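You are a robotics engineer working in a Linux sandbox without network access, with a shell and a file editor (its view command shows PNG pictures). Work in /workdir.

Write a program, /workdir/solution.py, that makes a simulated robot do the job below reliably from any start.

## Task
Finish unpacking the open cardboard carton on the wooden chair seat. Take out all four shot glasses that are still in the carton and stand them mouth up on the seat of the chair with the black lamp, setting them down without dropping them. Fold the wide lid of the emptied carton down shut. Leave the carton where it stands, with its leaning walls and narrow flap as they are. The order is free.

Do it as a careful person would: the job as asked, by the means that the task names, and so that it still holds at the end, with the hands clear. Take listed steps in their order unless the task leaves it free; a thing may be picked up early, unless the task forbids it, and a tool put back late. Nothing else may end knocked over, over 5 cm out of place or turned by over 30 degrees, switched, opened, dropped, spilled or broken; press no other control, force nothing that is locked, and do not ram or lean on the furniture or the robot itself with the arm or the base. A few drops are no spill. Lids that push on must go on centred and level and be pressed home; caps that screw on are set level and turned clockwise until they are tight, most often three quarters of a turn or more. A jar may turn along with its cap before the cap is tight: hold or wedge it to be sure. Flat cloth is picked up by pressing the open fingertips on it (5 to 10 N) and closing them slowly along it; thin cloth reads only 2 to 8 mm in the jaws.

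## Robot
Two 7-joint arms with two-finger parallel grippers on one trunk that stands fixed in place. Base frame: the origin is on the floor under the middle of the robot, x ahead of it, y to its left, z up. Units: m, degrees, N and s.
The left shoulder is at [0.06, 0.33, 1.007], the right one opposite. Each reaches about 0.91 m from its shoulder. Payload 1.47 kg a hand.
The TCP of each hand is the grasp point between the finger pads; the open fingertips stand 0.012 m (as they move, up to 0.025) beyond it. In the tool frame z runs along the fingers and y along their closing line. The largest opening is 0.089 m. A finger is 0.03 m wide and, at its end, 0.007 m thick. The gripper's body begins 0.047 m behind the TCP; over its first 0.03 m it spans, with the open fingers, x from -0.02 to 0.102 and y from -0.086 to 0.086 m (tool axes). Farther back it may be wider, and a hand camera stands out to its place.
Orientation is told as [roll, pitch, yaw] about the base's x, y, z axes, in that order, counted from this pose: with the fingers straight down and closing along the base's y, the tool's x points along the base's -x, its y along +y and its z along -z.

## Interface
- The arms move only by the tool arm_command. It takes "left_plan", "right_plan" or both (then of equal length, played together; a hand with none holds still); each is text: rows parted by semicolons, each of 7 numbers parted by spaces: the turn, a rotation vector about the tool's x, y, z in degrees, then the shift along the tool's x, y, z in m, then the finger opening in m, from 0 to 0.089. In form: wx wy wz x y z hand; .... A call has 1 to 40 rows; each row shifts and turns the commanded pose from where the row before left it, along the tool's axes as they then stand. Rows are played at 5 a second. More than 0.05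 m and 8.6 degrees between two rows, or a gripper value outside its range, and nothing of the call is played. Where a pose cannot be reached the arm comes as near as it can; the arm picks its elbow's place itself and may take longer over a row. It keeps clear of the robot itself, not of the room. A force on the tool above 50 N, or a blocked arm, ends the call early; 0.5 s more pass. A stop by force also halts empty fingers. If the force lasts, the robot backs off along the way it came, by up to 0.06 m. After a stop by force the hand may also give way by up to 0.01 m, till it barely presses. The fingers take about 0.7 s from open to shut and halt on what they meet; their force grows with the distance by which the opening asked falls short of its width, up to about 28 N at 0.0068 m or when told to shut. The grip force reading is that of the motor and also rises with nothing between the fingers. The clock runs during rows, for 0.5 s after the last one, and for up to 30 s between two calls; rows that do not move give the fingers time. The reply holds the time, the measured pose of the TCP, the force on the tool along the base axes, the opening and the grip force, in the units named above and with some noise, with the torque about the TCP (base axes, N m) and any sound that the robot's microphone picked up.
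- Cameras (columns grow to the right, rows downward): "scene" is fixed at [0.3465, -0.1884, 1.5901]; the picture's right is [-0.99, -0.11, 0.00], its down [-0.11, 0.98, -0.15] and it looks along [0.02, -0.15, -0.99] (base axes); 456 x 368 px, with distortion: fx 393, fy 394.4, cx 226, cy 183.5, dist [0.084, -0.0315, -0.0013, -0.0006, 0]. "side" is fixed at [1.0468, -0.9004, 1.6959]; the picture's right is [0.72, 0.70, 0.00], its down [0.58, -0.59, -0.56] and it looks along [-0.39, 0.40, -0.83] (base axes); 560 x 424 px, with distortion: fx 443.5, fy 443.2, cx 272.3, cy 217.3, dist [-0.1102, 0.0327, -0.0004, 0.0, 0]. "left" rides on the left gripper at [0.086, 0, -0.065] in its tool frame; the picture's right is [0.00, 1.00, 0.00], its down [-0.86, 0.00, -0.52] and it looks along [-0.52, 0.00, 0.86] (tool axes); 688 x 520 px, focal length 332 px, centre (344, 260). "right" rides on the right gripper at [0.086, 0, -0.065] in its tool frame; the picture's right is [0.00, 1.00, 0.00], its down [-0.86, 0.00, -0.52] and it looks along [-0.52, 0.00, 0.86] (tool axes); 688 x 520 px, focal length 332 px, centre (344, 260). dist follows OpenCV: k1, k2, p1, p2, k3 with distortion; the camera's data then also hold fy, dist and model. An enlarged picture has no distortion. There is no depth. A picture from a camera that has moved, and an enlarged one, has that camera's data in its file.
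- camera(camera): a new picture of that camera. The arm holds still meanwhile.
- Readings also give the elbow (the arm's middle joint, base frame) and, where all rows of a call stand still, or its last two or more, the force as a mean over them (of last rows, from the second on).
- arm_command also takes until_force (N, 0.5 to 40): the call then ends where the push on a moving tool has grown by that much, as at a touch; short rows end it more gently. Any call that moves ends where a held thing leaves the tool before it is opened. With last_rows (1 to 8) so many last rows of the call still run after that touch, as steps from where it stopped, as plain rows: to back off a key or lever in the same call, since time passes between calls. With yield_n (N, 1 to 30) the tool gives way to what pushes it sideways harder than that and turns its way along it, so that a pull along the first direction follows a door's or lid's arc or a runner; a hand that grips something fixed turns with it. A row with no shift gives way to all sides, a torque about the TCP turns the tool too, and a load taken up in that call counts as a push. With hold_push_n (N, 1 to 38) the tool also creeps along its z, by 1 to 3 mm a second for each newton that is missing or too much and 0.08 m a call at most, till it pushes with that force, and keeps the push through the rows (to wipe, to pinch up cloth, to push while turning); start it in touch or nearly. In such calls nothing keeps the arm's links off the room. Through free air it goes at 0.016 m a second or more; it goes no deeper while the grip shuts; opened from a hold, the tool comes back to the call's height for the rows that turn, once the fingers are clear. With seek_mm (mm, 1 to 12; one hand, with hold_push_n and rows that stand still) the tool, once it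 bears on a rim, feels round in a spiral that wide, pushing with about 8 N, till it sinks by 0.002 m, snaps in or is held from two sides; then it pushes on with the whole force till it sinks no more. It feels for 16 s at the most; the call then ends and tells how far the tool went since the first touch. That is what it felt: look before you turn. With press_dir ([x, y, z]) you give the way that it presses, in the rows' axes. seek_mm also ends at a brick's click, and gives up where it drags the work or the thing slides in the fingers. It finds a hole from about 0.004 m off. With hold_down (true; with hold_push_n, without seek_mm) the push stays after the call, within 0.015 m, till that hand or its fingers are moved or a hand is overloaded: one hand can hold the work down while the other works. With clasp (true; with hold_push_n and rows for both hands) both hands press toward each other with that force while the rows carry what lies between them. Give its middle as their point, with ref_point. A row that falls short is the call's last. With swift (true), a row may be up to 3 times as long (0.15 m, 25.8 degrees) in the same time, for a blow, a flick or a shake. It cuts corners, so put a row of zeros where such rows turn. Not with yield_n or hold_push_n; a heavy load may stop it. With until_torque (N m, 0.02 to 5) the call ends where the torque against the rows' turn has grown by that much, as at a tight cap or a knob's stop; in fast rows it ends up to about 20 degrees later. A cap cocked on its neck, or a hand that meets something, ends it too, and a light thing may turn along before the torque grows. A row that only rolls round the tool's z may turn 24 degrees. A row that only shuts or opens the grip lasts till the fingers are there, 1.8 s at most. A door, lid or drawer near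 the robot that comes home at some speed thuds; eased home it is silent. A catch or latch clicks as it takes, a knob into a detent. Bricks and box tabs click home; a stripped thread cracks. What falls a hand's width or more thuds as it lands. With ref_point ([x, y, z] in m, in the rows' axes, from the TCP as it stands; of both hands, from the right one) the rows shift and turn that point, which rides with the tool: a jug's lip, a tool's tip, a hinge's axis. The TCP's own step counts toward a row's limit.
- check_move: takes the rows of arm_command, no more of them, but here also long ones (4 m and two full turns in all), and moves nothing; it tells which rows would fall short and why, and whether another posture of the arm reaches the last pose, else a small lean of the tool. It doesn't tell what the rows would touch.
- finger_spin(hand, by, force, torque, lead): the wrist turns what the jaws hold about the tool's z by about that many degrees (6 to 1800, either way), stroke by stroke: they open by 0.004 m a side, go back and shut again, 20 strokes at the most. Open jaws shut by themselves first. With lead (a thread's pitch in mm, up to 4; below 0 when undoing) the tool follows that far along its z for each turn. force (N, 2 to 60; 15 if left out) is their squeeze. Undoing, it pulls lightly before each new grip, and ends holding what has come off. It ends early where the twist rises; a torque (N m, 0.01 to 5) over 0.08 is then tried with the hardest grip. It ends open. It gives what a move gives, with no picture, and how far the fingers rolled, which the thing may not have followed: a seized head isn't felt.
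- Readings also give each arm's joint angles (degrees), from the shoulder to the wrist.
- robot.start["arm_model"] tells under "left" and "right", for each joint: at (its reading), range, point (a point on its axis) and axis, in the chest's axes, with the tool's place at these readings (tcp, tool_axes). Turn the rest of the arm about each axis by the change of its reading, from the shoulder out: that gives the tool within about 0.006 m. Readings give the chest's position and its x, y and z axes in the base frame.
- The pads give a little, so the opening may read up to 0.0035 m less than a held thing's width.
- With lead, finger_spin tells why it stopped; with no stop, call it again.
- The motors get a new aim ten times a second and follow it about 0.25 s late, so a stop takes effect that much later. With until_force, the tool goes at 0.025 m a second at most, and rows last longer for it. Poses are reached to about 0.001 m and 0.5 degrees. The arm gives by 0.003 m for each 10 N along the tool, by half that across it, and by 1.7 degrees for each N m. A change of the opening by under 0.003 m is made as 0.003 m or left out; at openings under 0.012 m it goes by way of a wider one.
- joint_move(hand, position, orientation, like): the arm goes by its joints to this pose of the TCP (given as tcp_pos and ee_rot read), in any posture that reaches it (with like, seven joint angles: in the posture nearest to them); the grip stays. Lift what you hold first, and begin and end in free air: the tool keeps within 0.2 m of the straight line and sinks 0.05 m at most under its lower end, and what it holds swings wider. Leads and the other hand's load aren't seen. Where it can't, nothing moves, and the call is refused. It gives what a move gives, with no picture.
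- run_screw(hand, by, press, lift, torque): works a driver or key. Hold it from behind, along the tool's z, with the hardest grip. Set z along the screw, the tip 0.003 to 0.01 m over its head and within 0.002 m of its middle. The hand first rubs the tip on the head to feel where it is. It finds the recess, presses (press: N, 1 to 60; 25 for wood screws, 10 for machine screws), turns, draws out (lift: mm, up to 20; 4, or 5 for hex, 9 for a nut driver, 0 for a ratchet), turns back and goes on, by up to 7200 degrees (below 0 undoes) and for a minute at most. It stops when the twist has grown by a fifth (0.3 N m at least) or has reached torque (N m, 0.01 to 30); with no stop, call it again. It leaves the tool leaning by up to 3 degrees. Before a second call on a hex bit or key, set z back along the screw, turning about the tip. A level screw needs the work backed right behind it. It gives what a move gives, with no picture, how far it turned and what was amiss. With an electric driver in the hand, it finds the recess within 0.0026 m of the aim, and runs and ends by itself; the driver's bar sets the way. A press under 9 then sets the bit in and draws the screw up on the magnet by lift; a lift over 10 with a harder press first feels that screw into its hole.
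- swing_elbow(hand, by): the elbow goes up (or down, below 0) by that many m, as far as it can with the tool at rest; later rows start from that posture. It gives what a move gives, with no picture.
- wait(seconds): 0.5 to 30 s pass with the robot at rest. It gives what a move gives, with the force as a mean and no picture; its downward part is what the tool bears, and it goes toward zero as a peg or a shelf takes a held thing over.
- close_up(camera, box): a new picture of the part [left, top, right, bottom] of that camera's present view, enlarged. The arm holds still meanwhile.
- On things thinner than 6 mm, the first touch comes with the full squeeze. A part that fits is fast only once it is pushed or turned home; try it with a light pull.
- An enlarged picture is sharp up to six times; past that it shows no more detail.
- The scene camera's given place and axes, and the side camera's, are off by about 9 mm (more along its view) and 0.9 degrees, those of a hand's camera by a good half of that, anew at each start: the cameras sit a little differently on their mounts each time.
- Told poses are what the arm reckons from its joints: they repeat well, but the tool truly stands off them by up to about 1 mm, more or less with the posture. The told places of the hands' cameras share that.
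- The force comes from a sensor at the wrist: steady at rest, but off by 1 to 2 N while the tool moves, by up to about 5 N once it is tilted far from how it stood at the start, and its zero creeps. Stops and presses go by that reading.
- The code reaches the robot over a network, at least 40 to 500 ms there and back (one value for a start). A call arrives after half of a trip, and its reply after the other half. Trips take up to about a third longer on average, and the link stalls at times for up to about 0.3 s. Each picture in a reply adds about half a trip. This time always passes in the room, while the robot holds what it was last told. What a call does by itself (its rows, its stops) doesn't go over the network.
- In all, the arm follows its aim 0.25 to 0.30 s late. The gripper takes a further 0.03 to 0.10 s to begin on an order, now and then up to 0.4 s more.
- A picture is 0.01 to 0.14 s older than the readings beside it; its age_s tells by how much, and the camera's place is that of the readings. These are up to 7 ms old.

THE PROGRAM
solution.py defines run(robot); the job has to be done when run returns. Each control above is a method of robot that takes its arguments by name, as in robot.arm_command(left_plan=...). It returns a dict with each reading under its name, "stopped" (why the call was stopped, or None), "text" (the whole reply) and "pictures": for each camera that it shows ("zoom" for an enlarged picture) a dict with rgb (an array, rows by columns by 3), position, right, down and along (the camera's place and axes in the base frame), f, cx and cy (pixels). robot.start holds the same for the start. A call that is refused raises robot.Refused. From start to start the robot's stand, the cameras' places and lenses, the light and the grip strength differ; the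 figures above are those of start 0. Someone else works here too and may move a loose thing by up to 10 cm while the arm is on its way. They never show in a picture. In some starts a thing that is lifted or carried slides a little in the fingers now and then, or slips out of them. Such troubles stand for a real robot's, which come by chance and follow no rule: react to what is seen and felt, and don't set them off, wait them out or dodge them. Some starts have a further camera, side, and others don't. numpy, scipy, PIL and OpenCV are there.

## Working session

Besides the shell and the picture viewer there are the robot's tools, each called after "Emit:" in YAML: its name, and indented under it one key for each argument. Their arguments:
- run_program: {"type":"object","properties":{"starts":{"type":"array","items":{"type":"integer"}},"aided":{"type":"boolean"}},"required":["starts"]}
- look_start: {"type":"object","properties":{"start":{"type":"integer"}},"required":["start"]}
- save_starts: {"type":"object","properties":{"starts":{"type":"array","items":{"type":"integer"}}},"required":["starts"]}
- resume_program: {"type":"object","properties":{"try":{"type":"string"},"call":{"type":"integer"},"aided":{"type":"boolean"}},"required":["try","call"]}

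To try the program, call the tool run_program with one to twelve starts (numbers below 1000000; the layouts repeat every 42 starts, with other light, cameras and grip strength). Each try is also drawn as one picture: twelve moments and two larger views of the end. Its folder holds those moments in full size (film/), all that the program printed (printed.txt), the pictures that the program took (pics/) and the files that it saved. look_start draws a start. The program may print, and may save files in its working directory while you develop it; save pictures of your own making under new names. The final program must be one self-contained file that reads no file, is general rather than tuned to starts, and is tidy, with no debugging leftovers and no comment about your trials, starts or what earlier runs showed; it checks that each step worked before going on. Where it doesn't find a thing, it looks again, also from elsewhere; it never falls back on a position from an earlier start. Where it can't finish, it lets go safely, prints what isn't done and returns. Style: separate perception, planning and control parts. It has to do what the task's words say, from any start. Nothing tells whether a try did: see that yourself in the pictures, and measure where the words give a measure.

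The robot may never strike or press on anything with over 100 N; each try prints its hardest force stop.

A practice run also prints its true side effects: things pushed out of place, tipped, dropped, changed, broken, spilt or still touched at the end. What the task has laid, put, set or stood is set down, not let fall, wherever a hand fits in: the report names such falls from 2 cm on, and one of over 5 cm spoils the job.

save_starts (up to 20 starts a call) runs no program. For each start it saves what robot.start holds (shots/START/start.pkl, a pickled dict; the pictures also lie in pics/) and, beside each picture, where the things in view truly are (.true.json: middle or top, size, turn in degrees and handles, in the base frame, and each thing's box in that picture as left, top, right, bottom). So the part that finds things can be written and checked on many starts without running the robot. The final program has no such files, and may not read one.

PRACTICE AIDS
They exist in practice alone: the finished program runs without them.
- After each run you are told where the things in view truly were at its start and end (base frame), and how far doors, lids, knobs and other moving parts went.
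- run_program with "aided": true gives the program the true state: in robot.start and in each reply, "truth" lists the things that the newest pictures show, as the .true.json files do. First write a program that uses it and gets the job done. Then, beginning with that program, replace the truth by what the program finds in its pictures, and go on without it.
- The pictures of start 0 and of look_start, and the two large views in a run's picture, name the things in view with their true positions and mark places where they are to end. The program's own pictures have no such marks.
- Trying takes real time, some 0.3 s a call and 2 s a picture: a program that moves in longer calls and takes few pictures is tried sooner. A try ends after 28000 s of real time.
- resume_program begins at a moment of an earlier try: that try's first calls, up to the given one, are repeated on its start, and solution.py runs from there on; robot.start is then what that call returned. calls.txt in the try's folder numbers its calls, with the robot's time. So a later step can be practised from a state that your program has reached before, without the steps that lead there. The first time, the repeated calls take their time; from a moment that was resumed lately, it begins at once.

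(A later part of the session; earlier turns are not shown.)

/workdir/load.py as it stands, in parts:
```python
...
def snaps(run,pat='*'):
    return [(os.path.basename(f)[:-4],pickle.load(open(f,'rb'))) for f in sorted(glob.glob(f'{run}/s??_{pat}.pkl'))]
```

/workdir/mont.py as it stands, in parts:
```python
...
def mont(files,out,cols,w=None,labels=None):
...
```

```bash
cd /workdir && cat aided1.py && ls && ls runs runs/010_start0
```

```text
import numpy as np, cv2, pickle
from scipy.spatial.transform import Rotation as Rot
R0=np.diag([-1.,1,-1]);Z=np.array([0,0,1.])
def rpy(r): return Rot.from_euler('xyz',r,degrees=True).as_matrix()@R0
def torpy(R): return Rot.from_matrix(R@R0).as_euler('xyz',degrees=True)
class Arm:
    def __init__(s,robot,hand):
        s.r=robot;s.h=hand;s.last=robot.start;s.open=min(s.last[hand+'_gripper_width'],0.089);s.sync()
    def sync(s): s.p=s.mp;s.R=s.mR
    @property
    def mp(s): return np.array(s.last[s.h+'_tcp_pos'])
    @property
    def mR(s): return rpy(s.last[s.h+'_ee_rot'])
    def rows(s,ways,step,turn):
        p,R=s.p,s.R;out=[]
        for q,Q,w in ways:
            q=np.array(q,float);rv=Rot.from_matrix(R.T@Q).as_rotvec()
            n=max(1,int(np.ceil(np.linalg.norm(q-p)/step-1e-6)),int(np.ceil(np.degrees(np.linalg.norm(rv))/turn-1e-6)))
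            d=(q-p)/n;dR=Rot.from_rotvec(rv/n).as_matrix()
            for i in range(n):
                out.append([*np.degrees(rv/n),*(R.T@d),w]);R=R@dR
            p=q
        return out
    def path(s,ways,step=0.04,turn=8,**k):
        rows=s.rows(ways,step,turn)
        for i in range(0,len(rows),40):
            s.last=s.r.arm_command(**{s.h+'_plan':';'.join(' '.join('%.5f'%x for x in r) for r in rows[i:i+40])},**k)
            if s.last['stopped']: break
        s.p,s.R,s.open=np.array(ways[-1][0],float),ways[-1][1],ways[-1][2]
        e=s.mp-s.p;er=Rot.from_matrix(s.R.T@s.mR).as_rotvec()
        s.err=(e*1000).round(1),np.degrees(er).round(1)
        if s.last['stopped'] or np.linalg.norm(e)>0.003 or np.linalg.norm(er)>0.03: s.sync();return False
        s.p=s.p+0.3*e;s.R=s.R@Rot.from_rotvec(0.3*er).as_matrix()
        return True
    def go(s,p=None,R=None,w=None,**k):
        return s.path([(s.p if p is None else p,s.R if R is None else R,s.open if w is None else w)],**k)
    def jump(s,p,R):
        m=s.r.start['arm_model'][s.h];sh=np.array(m['point'][0])
        az=np.degrees(np.arctan2(p[1]-sh[1],p[0]-sh[0]));sg=1 if m['axis'][0][2]>0 else -1
        q7=(sg*(az-torpy(R)[2])+360)%360-180
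        s.last=s.r.joint_move(hand=s.h,position=list(map(float,p)),orientation=list(map(float,torpy(R))),like=[sg*az,10,0,140,0,35,q7]);s.sync();s.err=0
def things(r,name): return [t for t in r.get('truth',[]) if t['name']==name]
def one(r,name):
    t=things(r,name); return t[0] if t else None
def cframe(r):
    b=one(r,'chair carton lid');ax=np.array(b['axis']);ax/=np.linalg.norm(ax)
    u=np.array([ax[1],-ax[0],0]);c=np.array(b['pivot'])-0.098*u;c[2]=0
    return c,u,ax,np.degrees(np.arctan2(u[1],u[0]))
def near(r,p):
    return min([np.array(t['centre']) for t in things(r,'shot glass')],key=lambda g:np.linalg.norm((g-p)[:2]))
def cs(r):
    c=one(r,'chair carton')
    return [(one(r,'chair carton '+k) or {}).get('now') for k in ('lid','back wall','front wall')], c and (c['centre'],c['yaw'],c['tilt'])
def run(robot):
    LOG=open('log.txt','w')
    a=Arm(robot,'right');b=Arm(robot,'left');n=[0];prev={}
    def st(tag):
        l=a.last
        G={i:(t['centre'],t['tilt']) for i,t in enumerate(things(l,'shot glass'))}
        ch=[g for g in G.values() if g not in prev.get('g',[])];prev['g']=list(G.values())
        k=cs(l);kk=k if k[1]!=prev.get('c') or tag.startswith('lid') else '';prev['c']=k[1]
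        extra=[x for x in l['text'].split('\n') if not x.startswith(('left','right','chest','t:'))]
        print(tag,l['t'],l['right_tcp_pos'],a.err if not isinstance(a.err,tuple) else a.err[0],'F',l['right_ft_force'],'w',l['right_gripper_width'],'q',np.round(l['right_joint angles']).astype(int),ch,kk,[e[:110] for e in extra],file=LOG,flush=True)
    def snap(tag,cam='right'):
        r=robot.camera(camera=cam);a.last=dict(a.last,truth=r['truth'])
        d=dict(r['pictures'][cam]);d['truth']=r['truth'];d['tcp']=a.mp;d['R']=a.mR;d['w']=a.last['right_gripper_width']
        pickle.dump(d,open('s%02d_%s.pkl'%(n[0],tag),'wb'));n[0]+=1
    b.go([0.28,0.40,0.95]);a.last=b.last;a.err=0
    snap('scene','scene')
    c,u,v,yaw=cframe(a.last)
    R=rpy([0,0,yaw-90])
    def view(dyaw,tilt,h,off):
        Q=rpy([0,0,yaw-90+dyaw]);back=Q[:,0].copy();Q=Q@Rot.from_rotvec([0,np.radians(tilt),0]).as_matrix()
        cam=c-0.027*u+back*off+(0.516+h)*Z
        return cam-Q@np.array([0.086,0,-0.065]),Q
    a.jump(*view(0,0,0.34,0.13));st('look');snap('cal')
    a.go(*view(-80,0,0.24,0.07));st('look');snap('cal')
    a.go(*view(-140,0,0.24,0.10));st('look');snap('cal')
    a.go(*view(0,30,0.22,0.0));st('look');snap('cal')
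    a.go(*view(0,0,0.24,0.10));st('look');snap('cal')
    a.go(c+0.03*u-0.2*v+0.74*Z,R);st('look');snap('seat')
    a.go(c-0.027*u-0.077*v+0.70*Z,R)
    spots=[(-0.005,-0.345),(-0.005,-0.285),(-0.005,-0.225),(-0.005,-0.165)]
    for i,sp in enumerate(spots):
        c,u,v,yaw=cframe(a.last) if one(a.last,'chair carton lid') else (c,u,v,yaw)
        g=near(a.last,c+(i-1.5)*0.0515*v-0.027*u)
        p=g.copy();p[2]=0.60
        a.go(c+(i-1.5)*0.0515*v-0.027*u+0.60*Z,R,0.026);st('above');snap('above')
        g=near(a.last,g)
        s=1 if (g-c)@u<-0.027 else -1
        p=g+s*0.017*u;p[2]=0.518
        a.go(p+0.035*Z,R);
        a.go(p,step=0.01,until_force=3);st('in')
        a.go(w=0.015)
        a.go(p+s*0.031*u,step=0.004,until_force=3);st('drag')
        a.go(p+s*0.027*u,w=0.026,step=0.002)
        a.go(a.p+0.035*Z,step=0.015);st('out')
        a.go(c+(i-1.5)*0.0515*v-0.027*u+0.585*Z,R,0.06);snap('moved')
        p=near(a.last,g);p[2]=0.512
        a.go(p+0.035*Z,R,0.06)
        a.go(p,step=0.01,until_force=3);st('in')
        a.go(w=0.0);st('grip');p=a.p
        ok=a.go(p+0.08*Z,step=0.015);st('lift');snap('held')
        if not ok or a.last['right_gripper_width']<0.03: snap('lost');robot.wait(seconds=1);snap('lost');st('lost');return
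        q=c+sp[0]*u+sp[1]*v+p[2]*Z
        e=c+sp[0]*u-0.165*v+p[2]*Z
        ok=a.path([(e+0.08*Z,R,0),(e+0.015*Z,R,0),(q+0.015*Z,R,0)],step=0.02);st('low')
        if not ok or a.last['right_gripper_width']<0.03: snap('lost');robot.wait(seconds=1);snap('lost');st('lost');return
        a.go(q-0.008*Z,step=0.002,until_force=2.5);st('touch')
        a.go(w=0.065)
        a.go(q+0.10*Z,step=0.02);st('up');snap('placed')
    a.go(c-0.02*u-0.18*v+0.70*Z);snap('row');a.go(*view(0,0,0.24,0.10),w=0.0);snap('empty')
    lid=one(a.last,'chair carton lid')
    H=np.array(lid['pivot']);th0=86
    def tip(th,r=0.112):
        t=np.radians(th);d=-np.cos(t)*u+np.sin(t)*Z;n=np.sin(t)*u+np.cos(t)*Z
        return H+r*d+0.001*n+0.007*u+0.024*Z
    p=tip(th0+10)
    a.go(p+0.06*Z);snap('overlid');a.go(p,step=0.01);st('lid behind')
    a.path([(tip(th),R,0) for th in np.arange(th0+6,13.9,-3)],step=0.01);st('lid down')
    a.go(a.p+0.06*Z,step=0.02);st('lid up')
    a.go(c+0.0*u+0.14*v+0.62*Z,w=0.089);snap('shut')
    a.go(*view(0,0,0.24,0.10));snap('end')
aided1.py
kin.py
lib_explore.py
load.py
mont.py
pics
runs
shots
solution.py
start0
summ.py
view
vis.py
runs:
003_start0
004_start0
005_start0
006_start0
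006_start1
007_start0
008_start0
008_start1
008_start2
008_start3
008_start4
008_start5
009_start1
010_start0
010_start2
010_start3
010_start4
010_start5
010_start6
010_start7
010_start8

runs/010_start0:
calls.txt
film
film.png
log.txt
pics
printed.txt
s00_scene.pkl
s01_cal.pkl
s02_cal.pkl
s03_cal.pkl
s04_cal.pkl
s05_cal.pkl
s06_seat.pkl
s07_above.pkl
s08_moved.pkl
s09_held.pkl
s10_placed.pkl
s11_above.pkl
s12_moved.pkl
s13_held.pkl
s14_placed.pkl
s15_above.pkl
s16_moved.pkl
s17_held.pkl
s18_placed.pkl
s19_above.pkl
s20_moved.pkl
s21_held.pkl
s22_placed.pkl
s23_row.pkl
s24_empty.pkl
s25_overlid.pkl
s26_shut.pkl
s27_end.pkl
solution.py
```

```bash
cd /workdir && cat load.py mont.py vis.py summ.py && cat runs/010_start0/log.txt | head -80
```

```text
import glob,pickle,os
def snaps(run,pat='*'):
    return [(os.path.basename(f)[:-4],pickle.load(open(f,'rb'))) for f in sorted(glob.glob(f'{run}/s??_{pat}.pkl'))]
import sys,cv2,numpy as np
def mont(files,out,cols,w=None,labels=None):
    ims=[cv2.imread(f) if isinstance(f,str) else f for f in files]
    w=w or ims[0].shape[1]
    h=int(w*ims[0].shape[0]/ims[0].shape[1])
    ims=[cv2.resize(i,(w,h),interpolation=cv2.INTER_AREA if i.shape[1]>w else cv2.INTER_CUBIC) for i in ims]
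    if labels:
        for i,l in zip(ims,labels): cv2.putText(i,str(l),(5,20),0,0.6,(0,255,255),2)
    while len(ims)%cols: ims.append(np.zeros_like(ims[0]))
    cv2.imwrite(out,np.vstack([np.hstack(ims[i:i+cols]) for i in range(0,len(ims),cols)]))
import numpy as np,cv2,pickle
from summ import truth,frame
def proj(pic,P):
    d=P-pic['position'];x=d@pic['right'];y=d@pic['down'];z=d@pic['along']
    x=x/z;y=y/z
    if 'dist' in pic:
        k1,k2,p1,p2,k3=pic['dist'];r=x*x+y*y;g=1+k1*r+k2*r*r+k3*r**3
        x,y=x*g+2*p1*x*y+p2*(r+2*x*x),y*g+p1*(r+2*y*y)+2*p2*x*y
    return pic['f']*x+pic['cx'],pic.get('fy',pic['f'])*y+pic['cy'],z
def rect(pic,c,u,v,z,ur,vr,res):
    U,V=np.meshgrid(np.arange(*ur,res),np.arange(*vr,res),indexing='ij')
    P=np.dstack([c[0]+U*u[0]+V*v[0],c[1]+U*u[1]+V*v[1],np.full(U.shape,z)])
    x,y,d=proj(pic,P);x[d<0.01]=-5
    return cv2.remap(pic['rgb'][...,::-1],(x-0.5).astype('f4'),(y-0.5).astype('f4'),cv2.INTER_CUBIC)
import json,glob,pickle,sys
import numpy as np
def truth(s):
    T={};gl={}
    for f in glob.glob(f'shots/{s}/pics/*.true.json'):
        for t in json.load(open(f))['things']:
            if t['name']=='shot glass': gl[tuple(t['centre'])]=t
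            else: T[t['name']]=t
    return T,list(gl.values())
def frame(T):
    b=T['chair carton back wall'];ax=np.array(b['axis'][:2]);ax/=np.linalg.norm(ax)
    if 'chair carton' in T:
        a=np.radians(T['chair carton']['yaw'])
        v=np.array([np.cos(a),np.sin(a)]); ax=v*np.sign(v@ax)
    u=np.array([ax[1],-ax[0]])
    c=np.array(b['pivot'][:2])-0.0815*u
    return c,u,ax
if __name__=='__main__':
  for s in range(int(sys.argv[1]),int(sys.argv[2])):
    try: st=pickle.load(open(f'shots/{s}/start.pkl','rb'))
    except: continue
    T,gl=truth(s)
    c,u,v=frame(T)
    R=np.array([u,v])
    loc=lambda p: tuple(float(x) for x in np.round(R@(np.array(p[:2])-c),3))
    print(s,'side' in st['pictures'],'L',st['left_tcp_pos'],st['left_ee_rot'],'R',st['right_tcp_pos'],st['right_ee_rot'])
    print('   carton',c.round(3),round(np.degrees(np.arctan2(u[1],u[0]))),'seat',loc(T['right chair seat']['top']),T['right chair seat']['top'][2],T['right chair seat']['yaw']+90,'lid',[T.get(k,{}).get('now') for k in ('chair carton lid','chair carton back wall','chair carton front wall','chair carton top flap','chair carton slotted tuck')],'lamp',loc(T['lamp head']['pivot']) if 'lamp head' in T else None)
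    print('   ',sorted([loc(g['centre']) for g in gl]), {(g['size'][0],g['size'][2]) for g in gl})
look 9.2 [0.3638, -0.2284, 0.7912] 0 F [-0.1, -0.1, 0.1] w 0.0888 q [ 19  -7  -1 159  -1  28 -70] [([0.339, -0.195, 0.484], 0), ([0.389, -0.35, 0.484], 0), ([0.391, -0.247, 0.484], 0), ([0.336, -0.298, 0.484], 0)] ([72.0, 14.0, 45.0], ([0.39, -0.273, 0.483], -91.0, 0)) []
look 12.6 [0.3465, -0.2751, 0.6904] [-0.7 -0.1 -0.6] F [-0.2, 0.1, 0.1] w 0.0888 q [ 15  15  -1 163  11   3  -6] []  []
look 15.2 [0.3716, -0.2833, 0.6908] [-0.2  0.1 -0.2] F [-0.1, -0.2, 0.2] w 0.0888 q [ 29  18 -12 157  34   7  34] []  []
look 19.8 [0.3622, -0.3143, 0.6367] [ 0.   0.2 -0. ] F [0.0, -0.1, 0.1] w 0.0888 q [-74  53  38 149 -48  10 -83] []  []
look 21.6 [0.3636, -0.2587, 0.6912] [ 0.3 -0.2  0.2] F [0.0, -0.5, 0.0] w 0.0888 q [-17  19  20 156 -47   8 -40] []  []
look 23.8 [0.4159, -0.4731, 0.74] [-0.1  0.5  0. ] F [0.2, 0.3, 0.3] w 0.0888 q [-60  16  34 146 -23  22 -94] []  []
above 27.1 [0.3619, -0.3501, 0.6003] [ 0.4 -0.4  0.3] F [-0.2, -0.4, 0.3] w 0.0256 q [  6  43 -20 146 -62 -16 -37] []  []
in 30.7 [0.3723, -0.3495, 0.5182] [0.3 0.2 0.2] F [-0.2, 0.3, -0.1] w 0.0256 q [ 12  64 -23 134 -53 -26 -36] []  []
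drag 34.0 [0.34, -0.3488, 0.5186] [-1.   0.2  0.6] F [0.4, 0.6, 0.3] w 0.0148 q [ 18  66 -26 140 -47 -33 -40] [([0.358, -0.349, 0.484], 1)]  []
out 36.7 [0.3444, -0.3488, 0.5532] [-0.7  0.2  0.3] F [-0.2, -0.1, -0.3] w 0.0256 q [ 17  58 -27 144 -52 -29 -39] [([0.359, -0.349, 0.484], 0)]  []
in 41.4 [0.3582, -0.3492, 0.5118] [-0.8 -0.2 -0.2] F [-0.3, 0.0, 0.1] w 0.0596 q [ 16  66 -25 136 -51 -30 -36] []  []
grip 43.0 [0.3586, -0.3493, 0.5116] [-0.2 -0.2 -0.3] F [-0.2, 0.1, 0.3] w 0.0452 q [ 16  66 -25 135 -51 -30 -36] []  []
lift 45.0 [0.3585, -0.349, 0.5912] [-0.2  0.1 -0.6] F [0.0, 0.1, -0.4] w 0.0452 q [ 11  47 -24 145 -63 -20 -34] [([0.359, -0.349, 0.563], 0)]  []
low 49.7 [0.3779, -0.6181, 0.5273] [-0.2 -0.2  0.5] F [0.0, 0.5, -0.4] w 0.0452 q [-61  61  10 116 -65  10 -80] [([0.378, -0.618, 0.499], 0)]  []
touch 52.6 [0.3785, -0.6179, 0.5098] [ 0.4 -0.   6. ] F [0.1, 0.2, -0.3] w 0.0452 q [-60  64   9 113 -66   9 -80] [([0.378, -0.617, 0.482], 0)]  ['stopped in row 11 (right hand): the force on the tool changed by as much as was asked; the commanded pose now ']
up 55.9 [0.377, -0.6177, 0.6122] [-1.1  0.2  0.4] F [-0.2, 0.3, 0.1] w 0.0648 q [-70  46  20 126 -57  17 -88] [([0.378, -0.618, 0.482], 0)]  []
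above 58.6 [0.3624, -0.2974, 0.5992] [-0.1  0.8 -0.8] F [0.1, 0.1, 0.4] w 0.026 q [ -24   43   14  140 -101   10   -1] []  []
in 62.4 [0.3531, -0.2988, 0.5178] [ 0.1 -0.5 -0.2] F [0.2, 0.1, 0.3] w 0.026 q [ -28   61   17  128 -120   17   13] []  []
drag 65.8 [0.3844, -0.2997, 0.5183] [ 0.4 -0.7  0.3] F [-0.4, 0.3, 0.2] w 0.0152 q [ -24   61   15  125 -111   14    6] [([0.365, -0.299, 0.486], 9)]  []
out 68.4 [0.3795, -0.2984, 0.5531] [-0.6  0.4  0.1] F [0.1, 0.0, 0.1] w 0.026 q [ -24   54   14  131 -106   12    3] [([0.361, -0.299, 0.484], 0)]  []
in 72.7 [0.361, -0.2988, 0.5115] [ 0.   0.2 -0.5] F [-0.3, 0.4, -0.2] w 0.06 q [ -27   62   16  126 -119   16   12] []  []
grip 74.5 [0.3611, -0.2986, 0.5118] [ 0.1  0.3 -0. ] F [-0.2, 0.1, -0.1] w 0.0448 q [ -27   62   16  126 -119   16   12] []  []
lift 76.4 [0.3605, -0.2988, 0.5915] [-0.5  0.  -0.3] F [-0.1, -0.1, -1.0] w 0.0448 q [ -24   45   14  139 -104   11    2] [([0.36, -0.299, 0.564], 0)]  []
low 81.2 [0.3795, -0.558, 0.5267] [ 0.2 -0.1 -0.1] F [0.2, -0.2, -0.4] w 0.0448 q [-50  59   4 120 -74   3 -63] [([0.379, -0.558, 0.499], 0)]  []
touch 84.1 [0.3792, -0.5578, 0.5099] [-0.1  0.1  6.1] F [-0.3, 0.1, 0.2] w 0.0448 q [-48  62   2 118 -75   2 -61] [([0.379, -0.558, 0.482], 0)]  ['stopped in row 11 (right hand): the force on the tool changed by as much as was asked; the commanded pose now ']
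up 87.3 [0.3796, -0.5576, 0.6114] [ 0.3  0.3 -0.4] F [0.2, -0.2, 0.1] w 0.0648 q [-61  43  15 132 -63  12 -76] []  []
above 89.9 [0.3644, -0.2462, 0.6012] [0.9 0.6 1.2] F [0.5, 0.4, 0.0] w 0.0256 q [-18  44  18 139 -96  12   3] []  []
in 93.4 [0.3748, -0.2465, 0.5189] [0.8 0.2 0.9] F [0.0, -0.2, 0.3] w 0.0256 q [ -17   61   16  125 -110   15   13] []  []
drag 96.8 [0.3429, -0.2455, 0.5185] [-0.1  0.5  0.5] F [0.2, 0.1, 0.6] w 0.0148 q [ -20   62   18  129 -119   19   21] [([0.362, -0.246, 0.486], 8)]  []
out 99.5 [0.3477, -0.2457, 0.5531] [0.5 0.4 0. ] F [-0.3, 0.3, 0.4] w 0.026 q [ -19   54   18  134 -113   16   17] [([0.366, -0.246, 0.484], 0)]  []
in 104.2 [0.3666, -0.2462, 0.5114] [ 0.6 -0.2 -0.6] F [-0.2, 0.3, -0.2] w 0.06 q [ -18   63   17  125 -114   16   16] []  []
grip 106.1 [0.3664, -0.2463, 0.5118] [ 0.2 -0.2 -0. ] F [-0.3, 0.0, 0.2] w 0.0444 q [ -18   63   17  125 -114   16   16] []  []
lift 108.0 [0.3664, -0.2464, 0.5919] [ 0.2 -0.3  0.1] F [-0.3, 0.1, -0.4] w 0.0444 q [-17  46  16 137 -98  12   4] [([0.366, -0.247, 0.564], 0)]  []
low 112.5 [0.3799, -0.4974, 0.5266] [-0.6  0.5 -0.2] F [-0.6, 0.3, -0.4] w 0.0444 q [-34  59  -5 121 -90  -4 -35] [([0.38, -0.497, 0.499], 0)]  []
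touch 115.4 [0.3801, -0.4973, 0.5095] [-0.4  0.6  5.7] F [-0.5, 0.2, 0.2] w 0.0444 q [-33  62  -6 117 -95  -5 -30] [([0.38, -0.497, 0.482], 1)]  ['stopped in row 11 (right hand): the force on the tool changed by as much as was asked; the commanded pose now ']
up 118.4 [0.3806, -0.4988, 0.6124] [ 0.1 -0.9  0.6] F [-0.2, 0.1, -0.1] w 0.0652 q [-49  41  10 137 -68   7 -62] [([0.381, -0.498, 0.482], 0)]  []
above 121.0 [0.3646, -0.1952, 0.6004] [0.  0.1 0.4] F [-0.4, 0.0, -0.2] w 0.026 q [ -7  44  16 137 -89  12   6] []  []
in 124.7 [0.3563, -0.1952, 0.5189] [0.3 0.1 0.9] F [-0.1, 0.1, -0.1] w 0.026 q [  -6   61   15  125 -111   14   24] []  []
drag 127.7 [0.3729, -0.1962, 0.5184] [-14.1  -0.2   0.4] F [0.1, 0.4, -0.1] w 0.0152 q [  -5   61   14  123 -105   13   19] [([0.354, -0.196, 0.485], 5)]  ['stopped in row 6 (right hand): the force on the tool changed by as much as was asked; the commanded pose now l']
out 130.9 [0.3826, -0.1954, 0.5524] [-0.1  0.2 -0.5] F [0.0, 0.1, -0.3] w 0.026 q [ -5  54  14 128 -95  11  10] [([0.36, -0.195, 0.484], 0)]  []
in 135.7 [0.3603, -0.1955, 0.5121] [ 0.3 -0.5  0.1] F [0.0, 0.1, -0.1] w 0.06 q [  -6   62   15  123 -112   14   24] []  []
grip 137.6 [0.3605, -0.1956, 0.5119] [ 0.4 -0.4 -0.1] F [0.0, 0.2, 0.1] w 0.0452 q [  -6   62   15  123 -112   14   24] []  []
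lift 139.5 [0.3598, -0.1956, 0.592] [-0.4 -0.3  0. ] F [-0.3, 0.3, -0.5] w 0.0452 q [ -5  46  14 136 -95  10  11] [([0.36, -0.195, 0.564], 0)]  []
low 144.1 [0.3821, -0.4375, 0.5278] [0.4 0.4 0.8] F [-0.2, -0.1, -0.4] w 0.0452 q [ -6  61 -22 128 -68 -20 -39] [([0.382, -0.437, 0.5], 1)]  []
touch 147.0 [0.3821, -0.4378, 0.5099] [0.4 0.1 5.9] F [0.2, 0.0, 0.1] w 0.0452 q [ -5  65 -22 126 -65 -22 -40] [([0.382, -0.437, 0.482], 1)]  ['stopped in row 11 (right hand): the force on the tool changed by as much as was asked; the commanded pose now ']
up 150.3 [0.3818, -0.437, 0.6116] [ 0.1  0.9 -0.4] F [-0.2, -0.1, 0.2] w 0.0648 q [-32  39   1 140 -72   1 -48] [([0.382, -0.437, 0.482], 0)]  []
lid behind 158.2 [0.5076, -0.2757, 0.6525] [-0.1 -0.3 -0.8] F [0.1, 0.6, 0.0] w 0.0 q [-24  41  26 126 -48  23 -48] [] ([72.0, 14.1, 45.6], ([0.39, -0.273, 0.483], -91.0, 0)) []
lid down 164.4 [0.3871, -0.2734, 0.5701] [ 0.5 -0.4  0. ] F [0.1, 0.6, 0.2] w 0.0 q [  4  50  -6 130 -98  -5   9] [] ([-0.0, 13.8, 45.7], ([0.39, -0.273, 0.483], -91.0, 0)) ['heard: thud']
lid up 165.7 [0.3866, -0.2733, 0.6304] [-0.1 -0.2  0.3] F [-0.3, 0.5, -0.1] w 0.0 q [ -9  35   6 144 -68   4 -24] [] ([-0.0, 13.8, 45.7], ([0.39, -0.273, 0.483], -91.0, 0)) []
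```

```bash
cd /workdir && python -c "
from load import *;from mont import *
S=snaps('runs/010_start0')
mont([d['rgb'][...,::-1] for n,d in S[1:7]],'view/a.png',3,w=600,labels=[n for n,d in S[1:7]])
mont([d['rgb'][...,::-1] for n,d in S[7:11]+S[11:13]],'view/b.png',3,w=600,labels=[n for n,d in S[7:13]])
mont([d['rgb'][...,::-1] for n,d in S[22:28]],'view/c.png',3,w=600,labels=[n for n,d in S[22:28]])
"; grep -h -E "lift|low|touch" runs/010_start[2-8]/log.txt | cut -c1-170 | head -90
```

```text
lift 47.7 [0.4683, -0.0263, 0.5919] [-0.5 -0.5 -0.2] F [0.0, 0.4, -0.4] w 0.0451 q [ 30  52   5 112 -13  16 -88] [([0.468, -0.026, 0.564], 0)]  []
low 52.7 [0.6678, -0.2049, 0.5272] [-0.5  0.5  0.1] F [0.1, -0.3, -0.4] w 0.0451 q [   5   77    9   71  -16   32 -113] [([0.668, -0.205, 0.499], 1)]  []
touch 55.9 [0.6697, -0.2048, 0.5098] [1.4 0.6 5.7] F [0.2, -0.2, 0.2] w 0.0451 q [   5   81    9   68  -16   33 -114] [([0.67, -0.205, 0.482], 0)]  ['stopped in row 12 (r
lift 83.3 [0.4286, 0.009, 0.5921] [-0.4  0.1 -0.2] F [0.2, 0.0, -0.5] w 0.0451 q [ 34  52   7 113 -18  16 -79] [([0.429, 0.009, 0.563], 0)]  []
low 88.3 [0.6277, -0.1602, 0.5272] [ 0.9  1.8 -0.1] F [0.1, 0.3, -0.3] w 0.0451 q [   8   73   10   81  -20   28 -105] [([0.628, -0.16, 0.498], 0)]  []
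touch 91.3 [0.6277, -0.1619, 0.5107] [0.9 0.1 6.4] F [0.2, 0.1, 0.4] w 0.0451 q [   9   76    8   79  -18   27 -107] [([0.628, -0.162, 0.482], 0)]  ['stopped in row 11 (r
lift 118.9 [0.3977, 0.0483, 0.5919] [-0.4  0.   0.1] F [0.1, 0.2, -0.8] w 0.0448 q [ 40  52   7 112 -19  17 -72] [([0.397, 0.048, 0.564], 0)]  []
low 123.8 [0.5864, -0.1186, 0.5271] [1.1 0.1 0.3] F [0.3, -0.2, -0.6] w 0.0448 q [ 13  70   8  88 -20  23 -99] [([0.586, -0.119, 0.499], 0)]  []
touch 127.0 [0.5862, -0.1185, 0.5098] [0.9 0.2 6. ] F [0.0, 0.1, 0.1] w 0.0448 q [ 14  73   8  86 -20  23 -99] [([0.586, -0.118, 0.482], 0)]  ['stopped in row 12 (right h
lift 155.3 [0.363, 0.0882, 0.5921] [-0.  -0.1 -0.1] F [-0.1, 0.1, -0.5] w 0.0451 q [ 45  53   8 110 -20  18 -66] [([0.363, 0.088, 0.564], 0)]  []
low 160.3 [0.5441, -0.0749, 0.5276] [0.3 0.5 0.4] F [-0.2, 0.1, -0.8] w 0.0451 q [ 19  67   8  94 -21  20 -92] [([0.544, -0.075, 0.499], 0)]  []
touch 163.4 [0.5445, -0.0746, 0.5102] [0.7 0.8 6. ] F [-0.1, -0.1, 0.1] w 0.0451 q [ 19  70   7  92 -21  19 -92] [([0.545, -0.075, 0.482], 0)]  ['stopped in row 12 (right
lift 48.3 [0.3649, -0.3493, 0.592] [ 0. -0.  0.] F [-0.2, -0.1, -0.7] w 0.0452 q [  4  44 -16 148 -48 -15 -50] [([0.365, -0.349, 0.563], 0)]  []
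low 53.2 [0.3785, -0.6173, 0.5274] [0.4 0.6 0.4] F [-0.1, -0.1, -0.4] w 0.0452 q [-57  60   7 116 -58   7 -84] [([0.379, -0.617, 0.499], 0)]  []
touch 56.3 [0.3785, -0.6179, 0.5102] [ 0.4 -0.   6.2] F [0.1, -0.1, -0.1] w 0.0452 q [-56  63   6 114 -59   6 -84] [([0.379, -0.618, 0.482], 0)]  ['stopped in row 11 (rig
lift 82.6 [0.3652, -0.2969, 0.5925] [-0.7 -0.   0.5] F [0.0, -0.1, -0.2] w 0.0452 q [ 15  45 -18 146 -56 -15 -33] [([0.366, -0.297, 0.564], 0)]  []
low 87.5 [0.3792, -0.5567, 0.5263] [-0.1  1.2 -0.7] F [0.1, 0.0, -0.3] w 0.0452 q [-50  59   3 121 -72   3 -65] [([0.38, -0.557, 0.499], 0)]  []
touch 90.5 [0.3786, -0.5576, 0.5097] [-0.7  0.3  5.7] F [-0.1, 0.0, 0.1] w 0.0452 q [-48  62   1 118 -73   1 -63] [([0.379, -0.558, 0.482], 0)]  ['stopped in row 11 (righ
lift 116.0 [0.3674, -0.246, 0.5918] [-0.6 -0.  -0.4] F [0.2, -0.1, -0.5] w 0.0435 q [-15  45  15 137 -98  11   6] [([0.368, -0.246, 0.563], 0)]  []
low 121.3 [0.3806, -0.4987, 0.5278] [ 0.1 -0.8  0.6] F [-0.6, 0.0, -0.6] w 0.0435 q [-29  59  -9 123 -82  -8 -41] [([0.381, -0.499, 0.499], 0)]  []
touch 124.4 [0.3813, -0.4996, 0.5106] [ 0.8 -1.7  6.4] F [0.0, 0.0, -0.4] w 0.0435 q [-25  63 -14 119 -82 -12 -38] [([0.381, -0.5, 0.482], 0)]  ['stopped in row 11 (right
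lift 150.3 [0.3642, -0.1946, 0.5919] [-0.9  0.1 -0.1] F [-0.1, -0.3, -0.3] w 0.0452 q [ -3  45  13 136 -92   9   9] [([0.365, -0.194, 0.564], 0)]  []
low 155.3 [0.3828, -0.4381, 0.5272] [ 1.1 -0.2  0.2] F [-0.2, 0.0, -0.3] w 0.0452 q [ -5  62 -22 128 -68 -21 -38] [([0.383, -0.438, 0.499], 0)]  []
touch 158.3 [0.3829, -0.4389, 0.5103] [ 1.2 -1.   6.3] F [0.0, -0.2, 0.1] w 0.0452 q [ -4  65 -23 126 -66 -23 -39] [([0.383, -0.439, 0.482], 0)]  ['stopped in row 11 (rig
lift 45.1 [0.5036, -0.0603, 0.5916] [-0.5  0.1 -0.4] F [0.2, 0.1, -0.4] w 0.0452 q [ 25  53   5 109 -13  18 -94] [([0.504, -0.06, 0.563], 0)]  []
low 49.7 [0.7043, -0.2406, 0.5278] [-0.  -0.2  0.8] F [0.2, 0.1, -0.7] w 0.0452 q [   3   83    8   58  -12   39 -120] [([0.705, -0.24, 0.5], 0)]  []
touch 52.7 [0.7049, -0.2403, 0.5102] [0.6 0.1 6.2] F [-0.1, 0.4, 0.5] w 0.0452 q [   3   87    8   53  -12   40 -121] [([0.705, -0.24, 0.482], 0)]  ['stopped in row 12 (r
lift 77.3 [0.465, -0.0261, 0.5919] [ 0.1 -0.2 -0.3] F [0.2, -0.1, -0.4] w 0.0452 q [ 29  52   6 112 -16  17 -85] [([0.466, -0.026, 0.563], 0)]  []
low 82.1 [0.6641, -0.1964, 0.5269] [ 1.3  0.6 -0.3] F [0.2, -0.1, -0.4] w 0.0452 q [   6   77    9   72  -16   32 -112] [([0.665, -0.197, 0.498], 0)]  []
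touch 85.0 [0.6649, -0.1962, 0.5104] [2.1 0.8 6.2] F [0.0, 0.0, 0.4] w 0.0452 q [   6   80    9   69  -16   32 -113] [([0.665, -0.197, 0.482], 0)]  ['stopped in row 11 (r
lift 110.5 [0.4341, 0.0146, 0.5919] [-0.1 -0.4  0.1] F [0.2, -0.1, -0.3] w 0.0439 q [ 34  52   7 111 -18  17 -78] [([0.434, 0.014, 0.564], 0)]  []
low 115.1 [0.6212, -0.1535, 0.5274] [-0.1  0.2  0.6] F [0.4, 0.1, -0.3] w 0.0439 q [   9   72    9   83  -19   26 -105] [([0.622, -0.154, 0.5], 0)]  []
touch 118.0 [0.6212, -0.1537, 0.5098] [-0.1  0.   6. ] F [0.4, 0.1, 0.4] w 0.0439 q [  10   75    8   80  -19   26 -105] [([0.622, -0.154, 0.482], 0)]  ['stopped in row 1
lift 143.2 [0.3939, 0.0483, 0.5914] [-0.3  0.3 -0.6] F [0.1, 0.2, -0.2] w 0.0452 q [ 40  52   7 112 -19  17 -71] [([0.394, 0.048, 0.563], 0)]  []
low 147.7 [0.5798, -0.1113, 0.5262] [ 0.  -0.9 -0.8] F [0.1, 0.1, -0.2] w 0.0452 q [ 13  70   9  89 -22  23 -97] [([0.58, -0.112, 0.498], 0)]  []
touch 150.7 [0.5799, -0.1111, 0.5096] [ 0.1 -0.7  5.6] F [0.2, 0.2, 0.4] w 0.0452 q [ 14  72   9  87 -22  22 -97] [([0.58, -0.111, 0.482], 0)]  ['stopped in row 11 (right
lift 40.4 [0.4642, -0.0303, 0.5919] [-0.8 -0.5 -0.4] F [0.5, 0.0, -0.1] w 0.0451 q [ 29  52   6 113 -15  16 -86] [([0.465, -0.03, 0.563], 0)]  []
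low 44.7 [0.6696, -0.2052, 0.5276] [1.3 0.2 0.3] F [-0.2, 0.0, -0.6] w 0.0451 q [   5   77    9   71  -16   33 -114] [([0.67, -0.205, 0.499], 0)]  []
touch 47.5 [0.6694, -0.2051, 0.5107] [1.1 0.3 6.4] F [0.0, 0.1, 0.4] w 0.0451 q [   5   81    9   68  -16   33 -114] [([0.669, -0.205, 0.482], 0)]  ['stopped in row 11 (r
lift 70.6 [0.431, 0.0096, 0.5924] [-0.9 -0.5  0.3] F [-0.2, 0.0, -0.7] w 0.0451 q [ 35  52   6 112 -17  17 -79] [([0.431, 0.01, 0.564], 0)]  []
low 74.8 [0.6272, -0.1606, 0.5272] [0.4 1.4 0.1] F [-0.3, 0.5, -0.9] w 0.0451 q [   8   73   10   81  -20   27 -106] [([0.627, -0.161, 0.499], 1)]  []
touch 77.6 [0.6281, -0.1611, 0.5102] [1.3 0.9 6.1] F [-0.1, 0.1, 0.7] w 0.0451 q [   9   76    8   78  -18   27 -107] [([0.629, -0.161, 0.482], 1)]  ['stopped in row 11 (
lift 101.2 [0.3991, 0.0486, 0.592] [ 0.2 -0.5  0.2] F [0.3, -0.5, -0.5] w 0.0444 q [ 40  52   6 112 -18  17 -73] [([0.399, 0.048, 0.564], 0)]  []
low 105.4 [0.5857, -0.1181, 0.5268] [0.4 0.6 0. ] F [0.0, -0.1, 0.1] w 0.0444 q [  14   70    8   89  -19   23 -100] [([0.586, -0.119, 0.499], 0)]  []
touch 108.1 [0.5858, -0.1183, 0.5099] [0.5 0.4 6.1] F [-0.4, 0.1, 0.4] w 0.0444 q [  14   73    8   86  -19   23 -100] [([0.586, -0.119, 0.482], 0)]  ['stopped in row 11 
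lift 131.2 [0.3595, 0.083, 0.5911] [-0.7 -1.  -0.8] F [0.1, -0.3, -0.7] w 0.0451 q [ 46  53   7 111 -19  17 -66] [([0.359, 0.083, 0.563], 0)]  []
low 135.6 [0.5432, -0.0758, 0.5272] [-0.6 -0.4  0.3] F [0.1, -0.2, -0.4] w 0.0451 q [ 19  67   8  94 -21  20 -92] [([0.542, -0.076, 0.499], 1)]  []
touch 138.4 [0.5436, -0.0752, 0.5099] [-0.2  0.2  6. ] F [-0.1, -0.5, 0.4] w 0.0451 q [ 19  70   7  92 -21  19 -92] [([0.543, -0.075, 0.482], 1)]  ['stopped in row 12 (ri
lift 47.8 [0.3629, -0.3495, 0.5917] [ 0.1 -0.6 -0.1] F [-0.3, -0.2, -1.2] w 0.0452 q [  4  44 -15 148 -44 -15 -53] [([0.363, -0.349, 0.564], 0)]  []
low 52.6 [0.3784, -0.6174, 0.5272] [0.3 0.5 0.4] F [0.6, -0.1, -0.9] w 0.0452 q [-57  60   6 117 -56   7 -86] [([0.379, -0.617, 0.499], 0)]  []
touch 55.6 [0.3788, -0.6172, 0.5098] [0.7 0.7 6. ] F [0.1, 0.2, -1.1] w 0.0452 q [-56  63   5 114 -57   6 -86] [([0.379, -0.617, 0.482], 0)]  ['stopped in row 12 (right h
lift 80.5 [0.3611, -0.2981, 0.5919] [ 0.1 -0.   0.2] F [-0.1, 0.0, -1.1] w 0.0452 q [ 15  44 -17 148 -48 -16 -39] [([0.361, -0.298, 0.564], 0)]  []
low 85.2 [0.3792, -0.5571, 0.5268] [-0.1  0.8  0.1] F [0.1, 0.3, -1.2] w 0.0452 q [-48  58   1 121 -70   1 -66] [([0.38, -0.557, 0.499], 0)]  []
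touch 88.2 [0.3785, -0.5577, 0.5095] [-0.8  0.2  5.8] F [0.2, 0.3, 0.3] w 0.0452 q [-46  62  -1 118 -70  -1 -64] [([0.379, -0.558, 0.482], 0)]  ['stopped in row 11 (right
lift 113.2 [0.3664, -0.246, 0.5925] [0.5 0.  0.4] F [0.4, 0.2, -0.8] w 0.0435 q [ -6  44   7 137 -97   5   7] [([0.366, -0.246, 0.564], 0)]  []
low 117.7 [0.3793, -0.497, 0.5262] [-1.2  0.9 -0.9] F [0.1, 0.2, -1.0] w 0.0435 q [-14  64 -24 118 -90 -22 -24] [([0.38, -0.497, 0.498], 0)]  []
touch 120.6 [0.379, -0.4972, 0.5098] [-1.5  0.7  5.7] F [0.1, 0.3, 0.1] w 0.0435 q [-15  67 -23 117 -85 -21 -29] [([0.379, -0.497, 0.482], 0)]  ['stopped in row 10 (right
lift 145.6 [0.3662, -0.1942, 0.5926] [ 0.2 -0.5  0.7] F [-0.2, 0.0, -1.3] w 0.0452 q [ 19  44  -7 138 -74  -5  -1] [([0.366, -0.195, 0.564], 0)]  []
low 150.3 [0.3821, -0.4391, 0.5258] [ 0.4 -1.2 -1.1] F [-0.1, 0.1, -1.2] w 0.0452 q [  2  66 -30 125 -75 -29 -26] [([0.382, -0.44, 0.498], 0)]  []
touch 153.1 [0.3829, -0.4383, 0.5098] [ 1.2 -0.4  5.9] F [0.0, 0.3, 0.4] w 0.0452 q [  2  69 -29 123 -73 -29 -28] [([0.383, -0.439, 0.482], 0)]  ['stopped in row 10 (righ
lift 47.7 [0.5032, -0.0575, 0.5921] [-0.9  0.4 -0.1] F [0.0, 0.1, -0.6] w 0.0449 q [ 26  53   5 109 -12  18 -94] [([0.503, -0.058, 0.564], 0)]  []
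low 52.7 [0.7047, -0.2403, 0.5279] [0.4 0.1 0.7] F [0.0, 0.2, -0.1] w 0.0449 q [   3   84    8   57  -12   40 -120] [([0.706, -0.24, 0.5], 1)]  []
touch 56.0 [0.705, -0.2401, 0.5102] [0.7 0.3 6. ] F [-0.1, -0.3, 0.3] w 0.0449 q [   4   88    8   53  -12   40 -120] [([0.706, -0.24, 0.482], 0)]  ['stopped in row 12 (r
lift 83.8 [0.4696, -0.02, 0.5927] [-0.2 -0.1  0.5] F [0.1, 0.3, -0.2] w 0.0451 q [ 30  53   6 110 -15  18 -86] [([0.47, -0.02, 0.564], 0)]  []
low 88.8 [0.6628, -0.1965, 0.5269] [ 1.   0.5 -0.3] F [0.2, 0.1, -0.4] w 0.0451 q [   6   77    8   72  -15   32 -113] [([0.664, -0.196, 0.498], 0)]  []
touch 91.8 [0.6622, -0.1964, 0.5097] [0.4 0.6 5.5] F [0.5, -0.2, 0.4] w 0.0451 q [   6   80    8   70  -15   32 -113] [([0.663, -0.196, 0.482], 0)]  ['stopped in row 11 (
lift 119.5 [0.4347, 0.0163, 0.5914] [-0.3 -0.8 -0.4] F [0.2, 0.4, -0.5] w 0.044 q [ 34  53   7 111 -19  18 -78] [([0.435, 0.016, 0.564], 0)]  []
low 125.2 [0.6209, -0.1527, 0.5264] [ 0.6  1.  -0.4] F [0.2, 0.3, -0.1] w 0.044 q [   9   72    9   82  -19   27 -104] [([0.621, -0.153, 0.499], 0)]  []
touch 128.1 [0.6212, -0.1533, 0.5096] [0.9 0.4 5.8] F [0.3, 0.3, 0.1] w 0.044 q [   9   76    9   80  -20   26 -104] [([0.622, -0.153, 0.482], 0)]  ['stopped in row 11 (r
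lift 156.2 [0.3938, 0.0498, 0.5921] [ 0.6  1.4 -0.1] F [0.3, 0.4, -0.3] w 0.0451 q [ 39  52   8 112 -20  17 -71] [([0.394, 0.049, 0.564], 0)]  []
low 161.9 [0.5785, -0.1104, 0.5286] [-0.3 -0.   1.4] F [0.2, 0.5, -0.4] w 0.0451 q [ 14  69   9  90 -23  23 -96] [([0.579, -0.11, 0.501], 0)]  []
touch 165.0 [0.5779, -0.1107, 0.5095] [-0.9 -0.3  5.3] F [0.5, 0.3, 0.3] w 0.0451 q [ 14  72   9  87 -23  22 -96] [([0.579, -0.11, 0.482], 0)]  ['stopped in row 12 (right
lift 42.7 [0.4694, -0.0264, 0.5917] [ 0.4 -0.5 -0.6] F [0.3, 0.0, -0.4] w 0.0444 q [ 30  52   5 111 -14  17 -87] [([0.469, -0.027, 0.563], 0)]  []
low 47.3 [0.6688, -0.2046, 0.5264] [ 0.5  0.8 -0.9] F [0.3, 0.1, -0.7] w 0.0444 q [   5   78    8   70  -14   33 -115] [([0.669, -0.205, 0.498], 1)]  []
touch 50.1 [0.6685, -0.205, 0.5104] [0.2 0.4 6.1] F [-0.2, -0.1, 0.0] w 0.0444 q [   5   80    8   68  -14   33 -115] [([0.669, -0.205, 0.482], 0)]  ['stopped in row 11 (
lift 76.0 [0.4291, 0.0093, 0.592] [0.4 0.1 0.1] F [-0.3, 0.2, -0.1] w 0.0451 q [ 35  52   6 113 -17  16 -79] [([0.429, 0.009, 0.564], 0)]  []
low 80.7 [0.6274, -0.1621, 0.527] [ 0.6 -0.1  0.1] F [-0.5, 0.0, 0.0] w 0.0451 q [   9   73    8   81  -18   27 -106] [([0.628, -0.163, 0.499], 0)]  []
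touch 83.5 [0.6266, -0.1619, 0.51] [-0.2  0.1  6.1] F [-0.3, 0.0, -0.1] w 0.0451 q [   9   76    8   79  -18   27 -106] [([0.627, -0.162, 0.482], 0)]  ['stopped in row 11
lift 107.8 [0.3985, 0.0488, 0.5917] [-0.6 -0.1 -0.6] F [-0.1, -0.1, -0.4] w 0.0449 q [ 40  52   7 112 -18  17 -73] [([0.399, 0.049, 0.563], 0)]  []
low 112.3 [0.5863, -0.1184, 0.5272] [ 1.   0.3 -0.1] F [0.1, -0.7, 0.0] w 0.0449 q [ 13  70   8  89 -22  23 -98] [([0.586, -0.119, 0.499], 1)]  []
touch 115.3 [0.5861, -0.1186, 0.5102] [0.8 0.1 5.9] F [-0.4, 0.0, 0.4] w 0.0449 q [ 14  73   8  86 -20  23 -98] [([0.586, -0.118, 0.482], 0)]  ['stopped in row 11 (right 
lift 139.4 [0.3622, 0.0873, 0.5911] [-0.7 -0.5 -0.7] F [-0.3, -0.3, -0.5] w 0.0451 q [ 45  53   7 110 -19  18 -66] [([0.362, 0.087, 0.564], 0)]  []
low 144.0 [0.5432, -0.0754, 0.527] [-0.6 -0.   0.2] F [-0.2, -0.1, -0.2] w 0.0451 q [ 19  67   7  94 -21  20 -91] [([0.543, -0.075, 0.499], 0)]  []
touch 147.0 [0.5438, -0.0747, 0.5095] [0.  0.7 5.7] F [-0.5, -0.2, 0.4] w 0.0451 q [ 20  70   7  92 -22  19 -91] [([0.544, -0.075, 0.482], 0)]  ['stopped in row 12 (right
```

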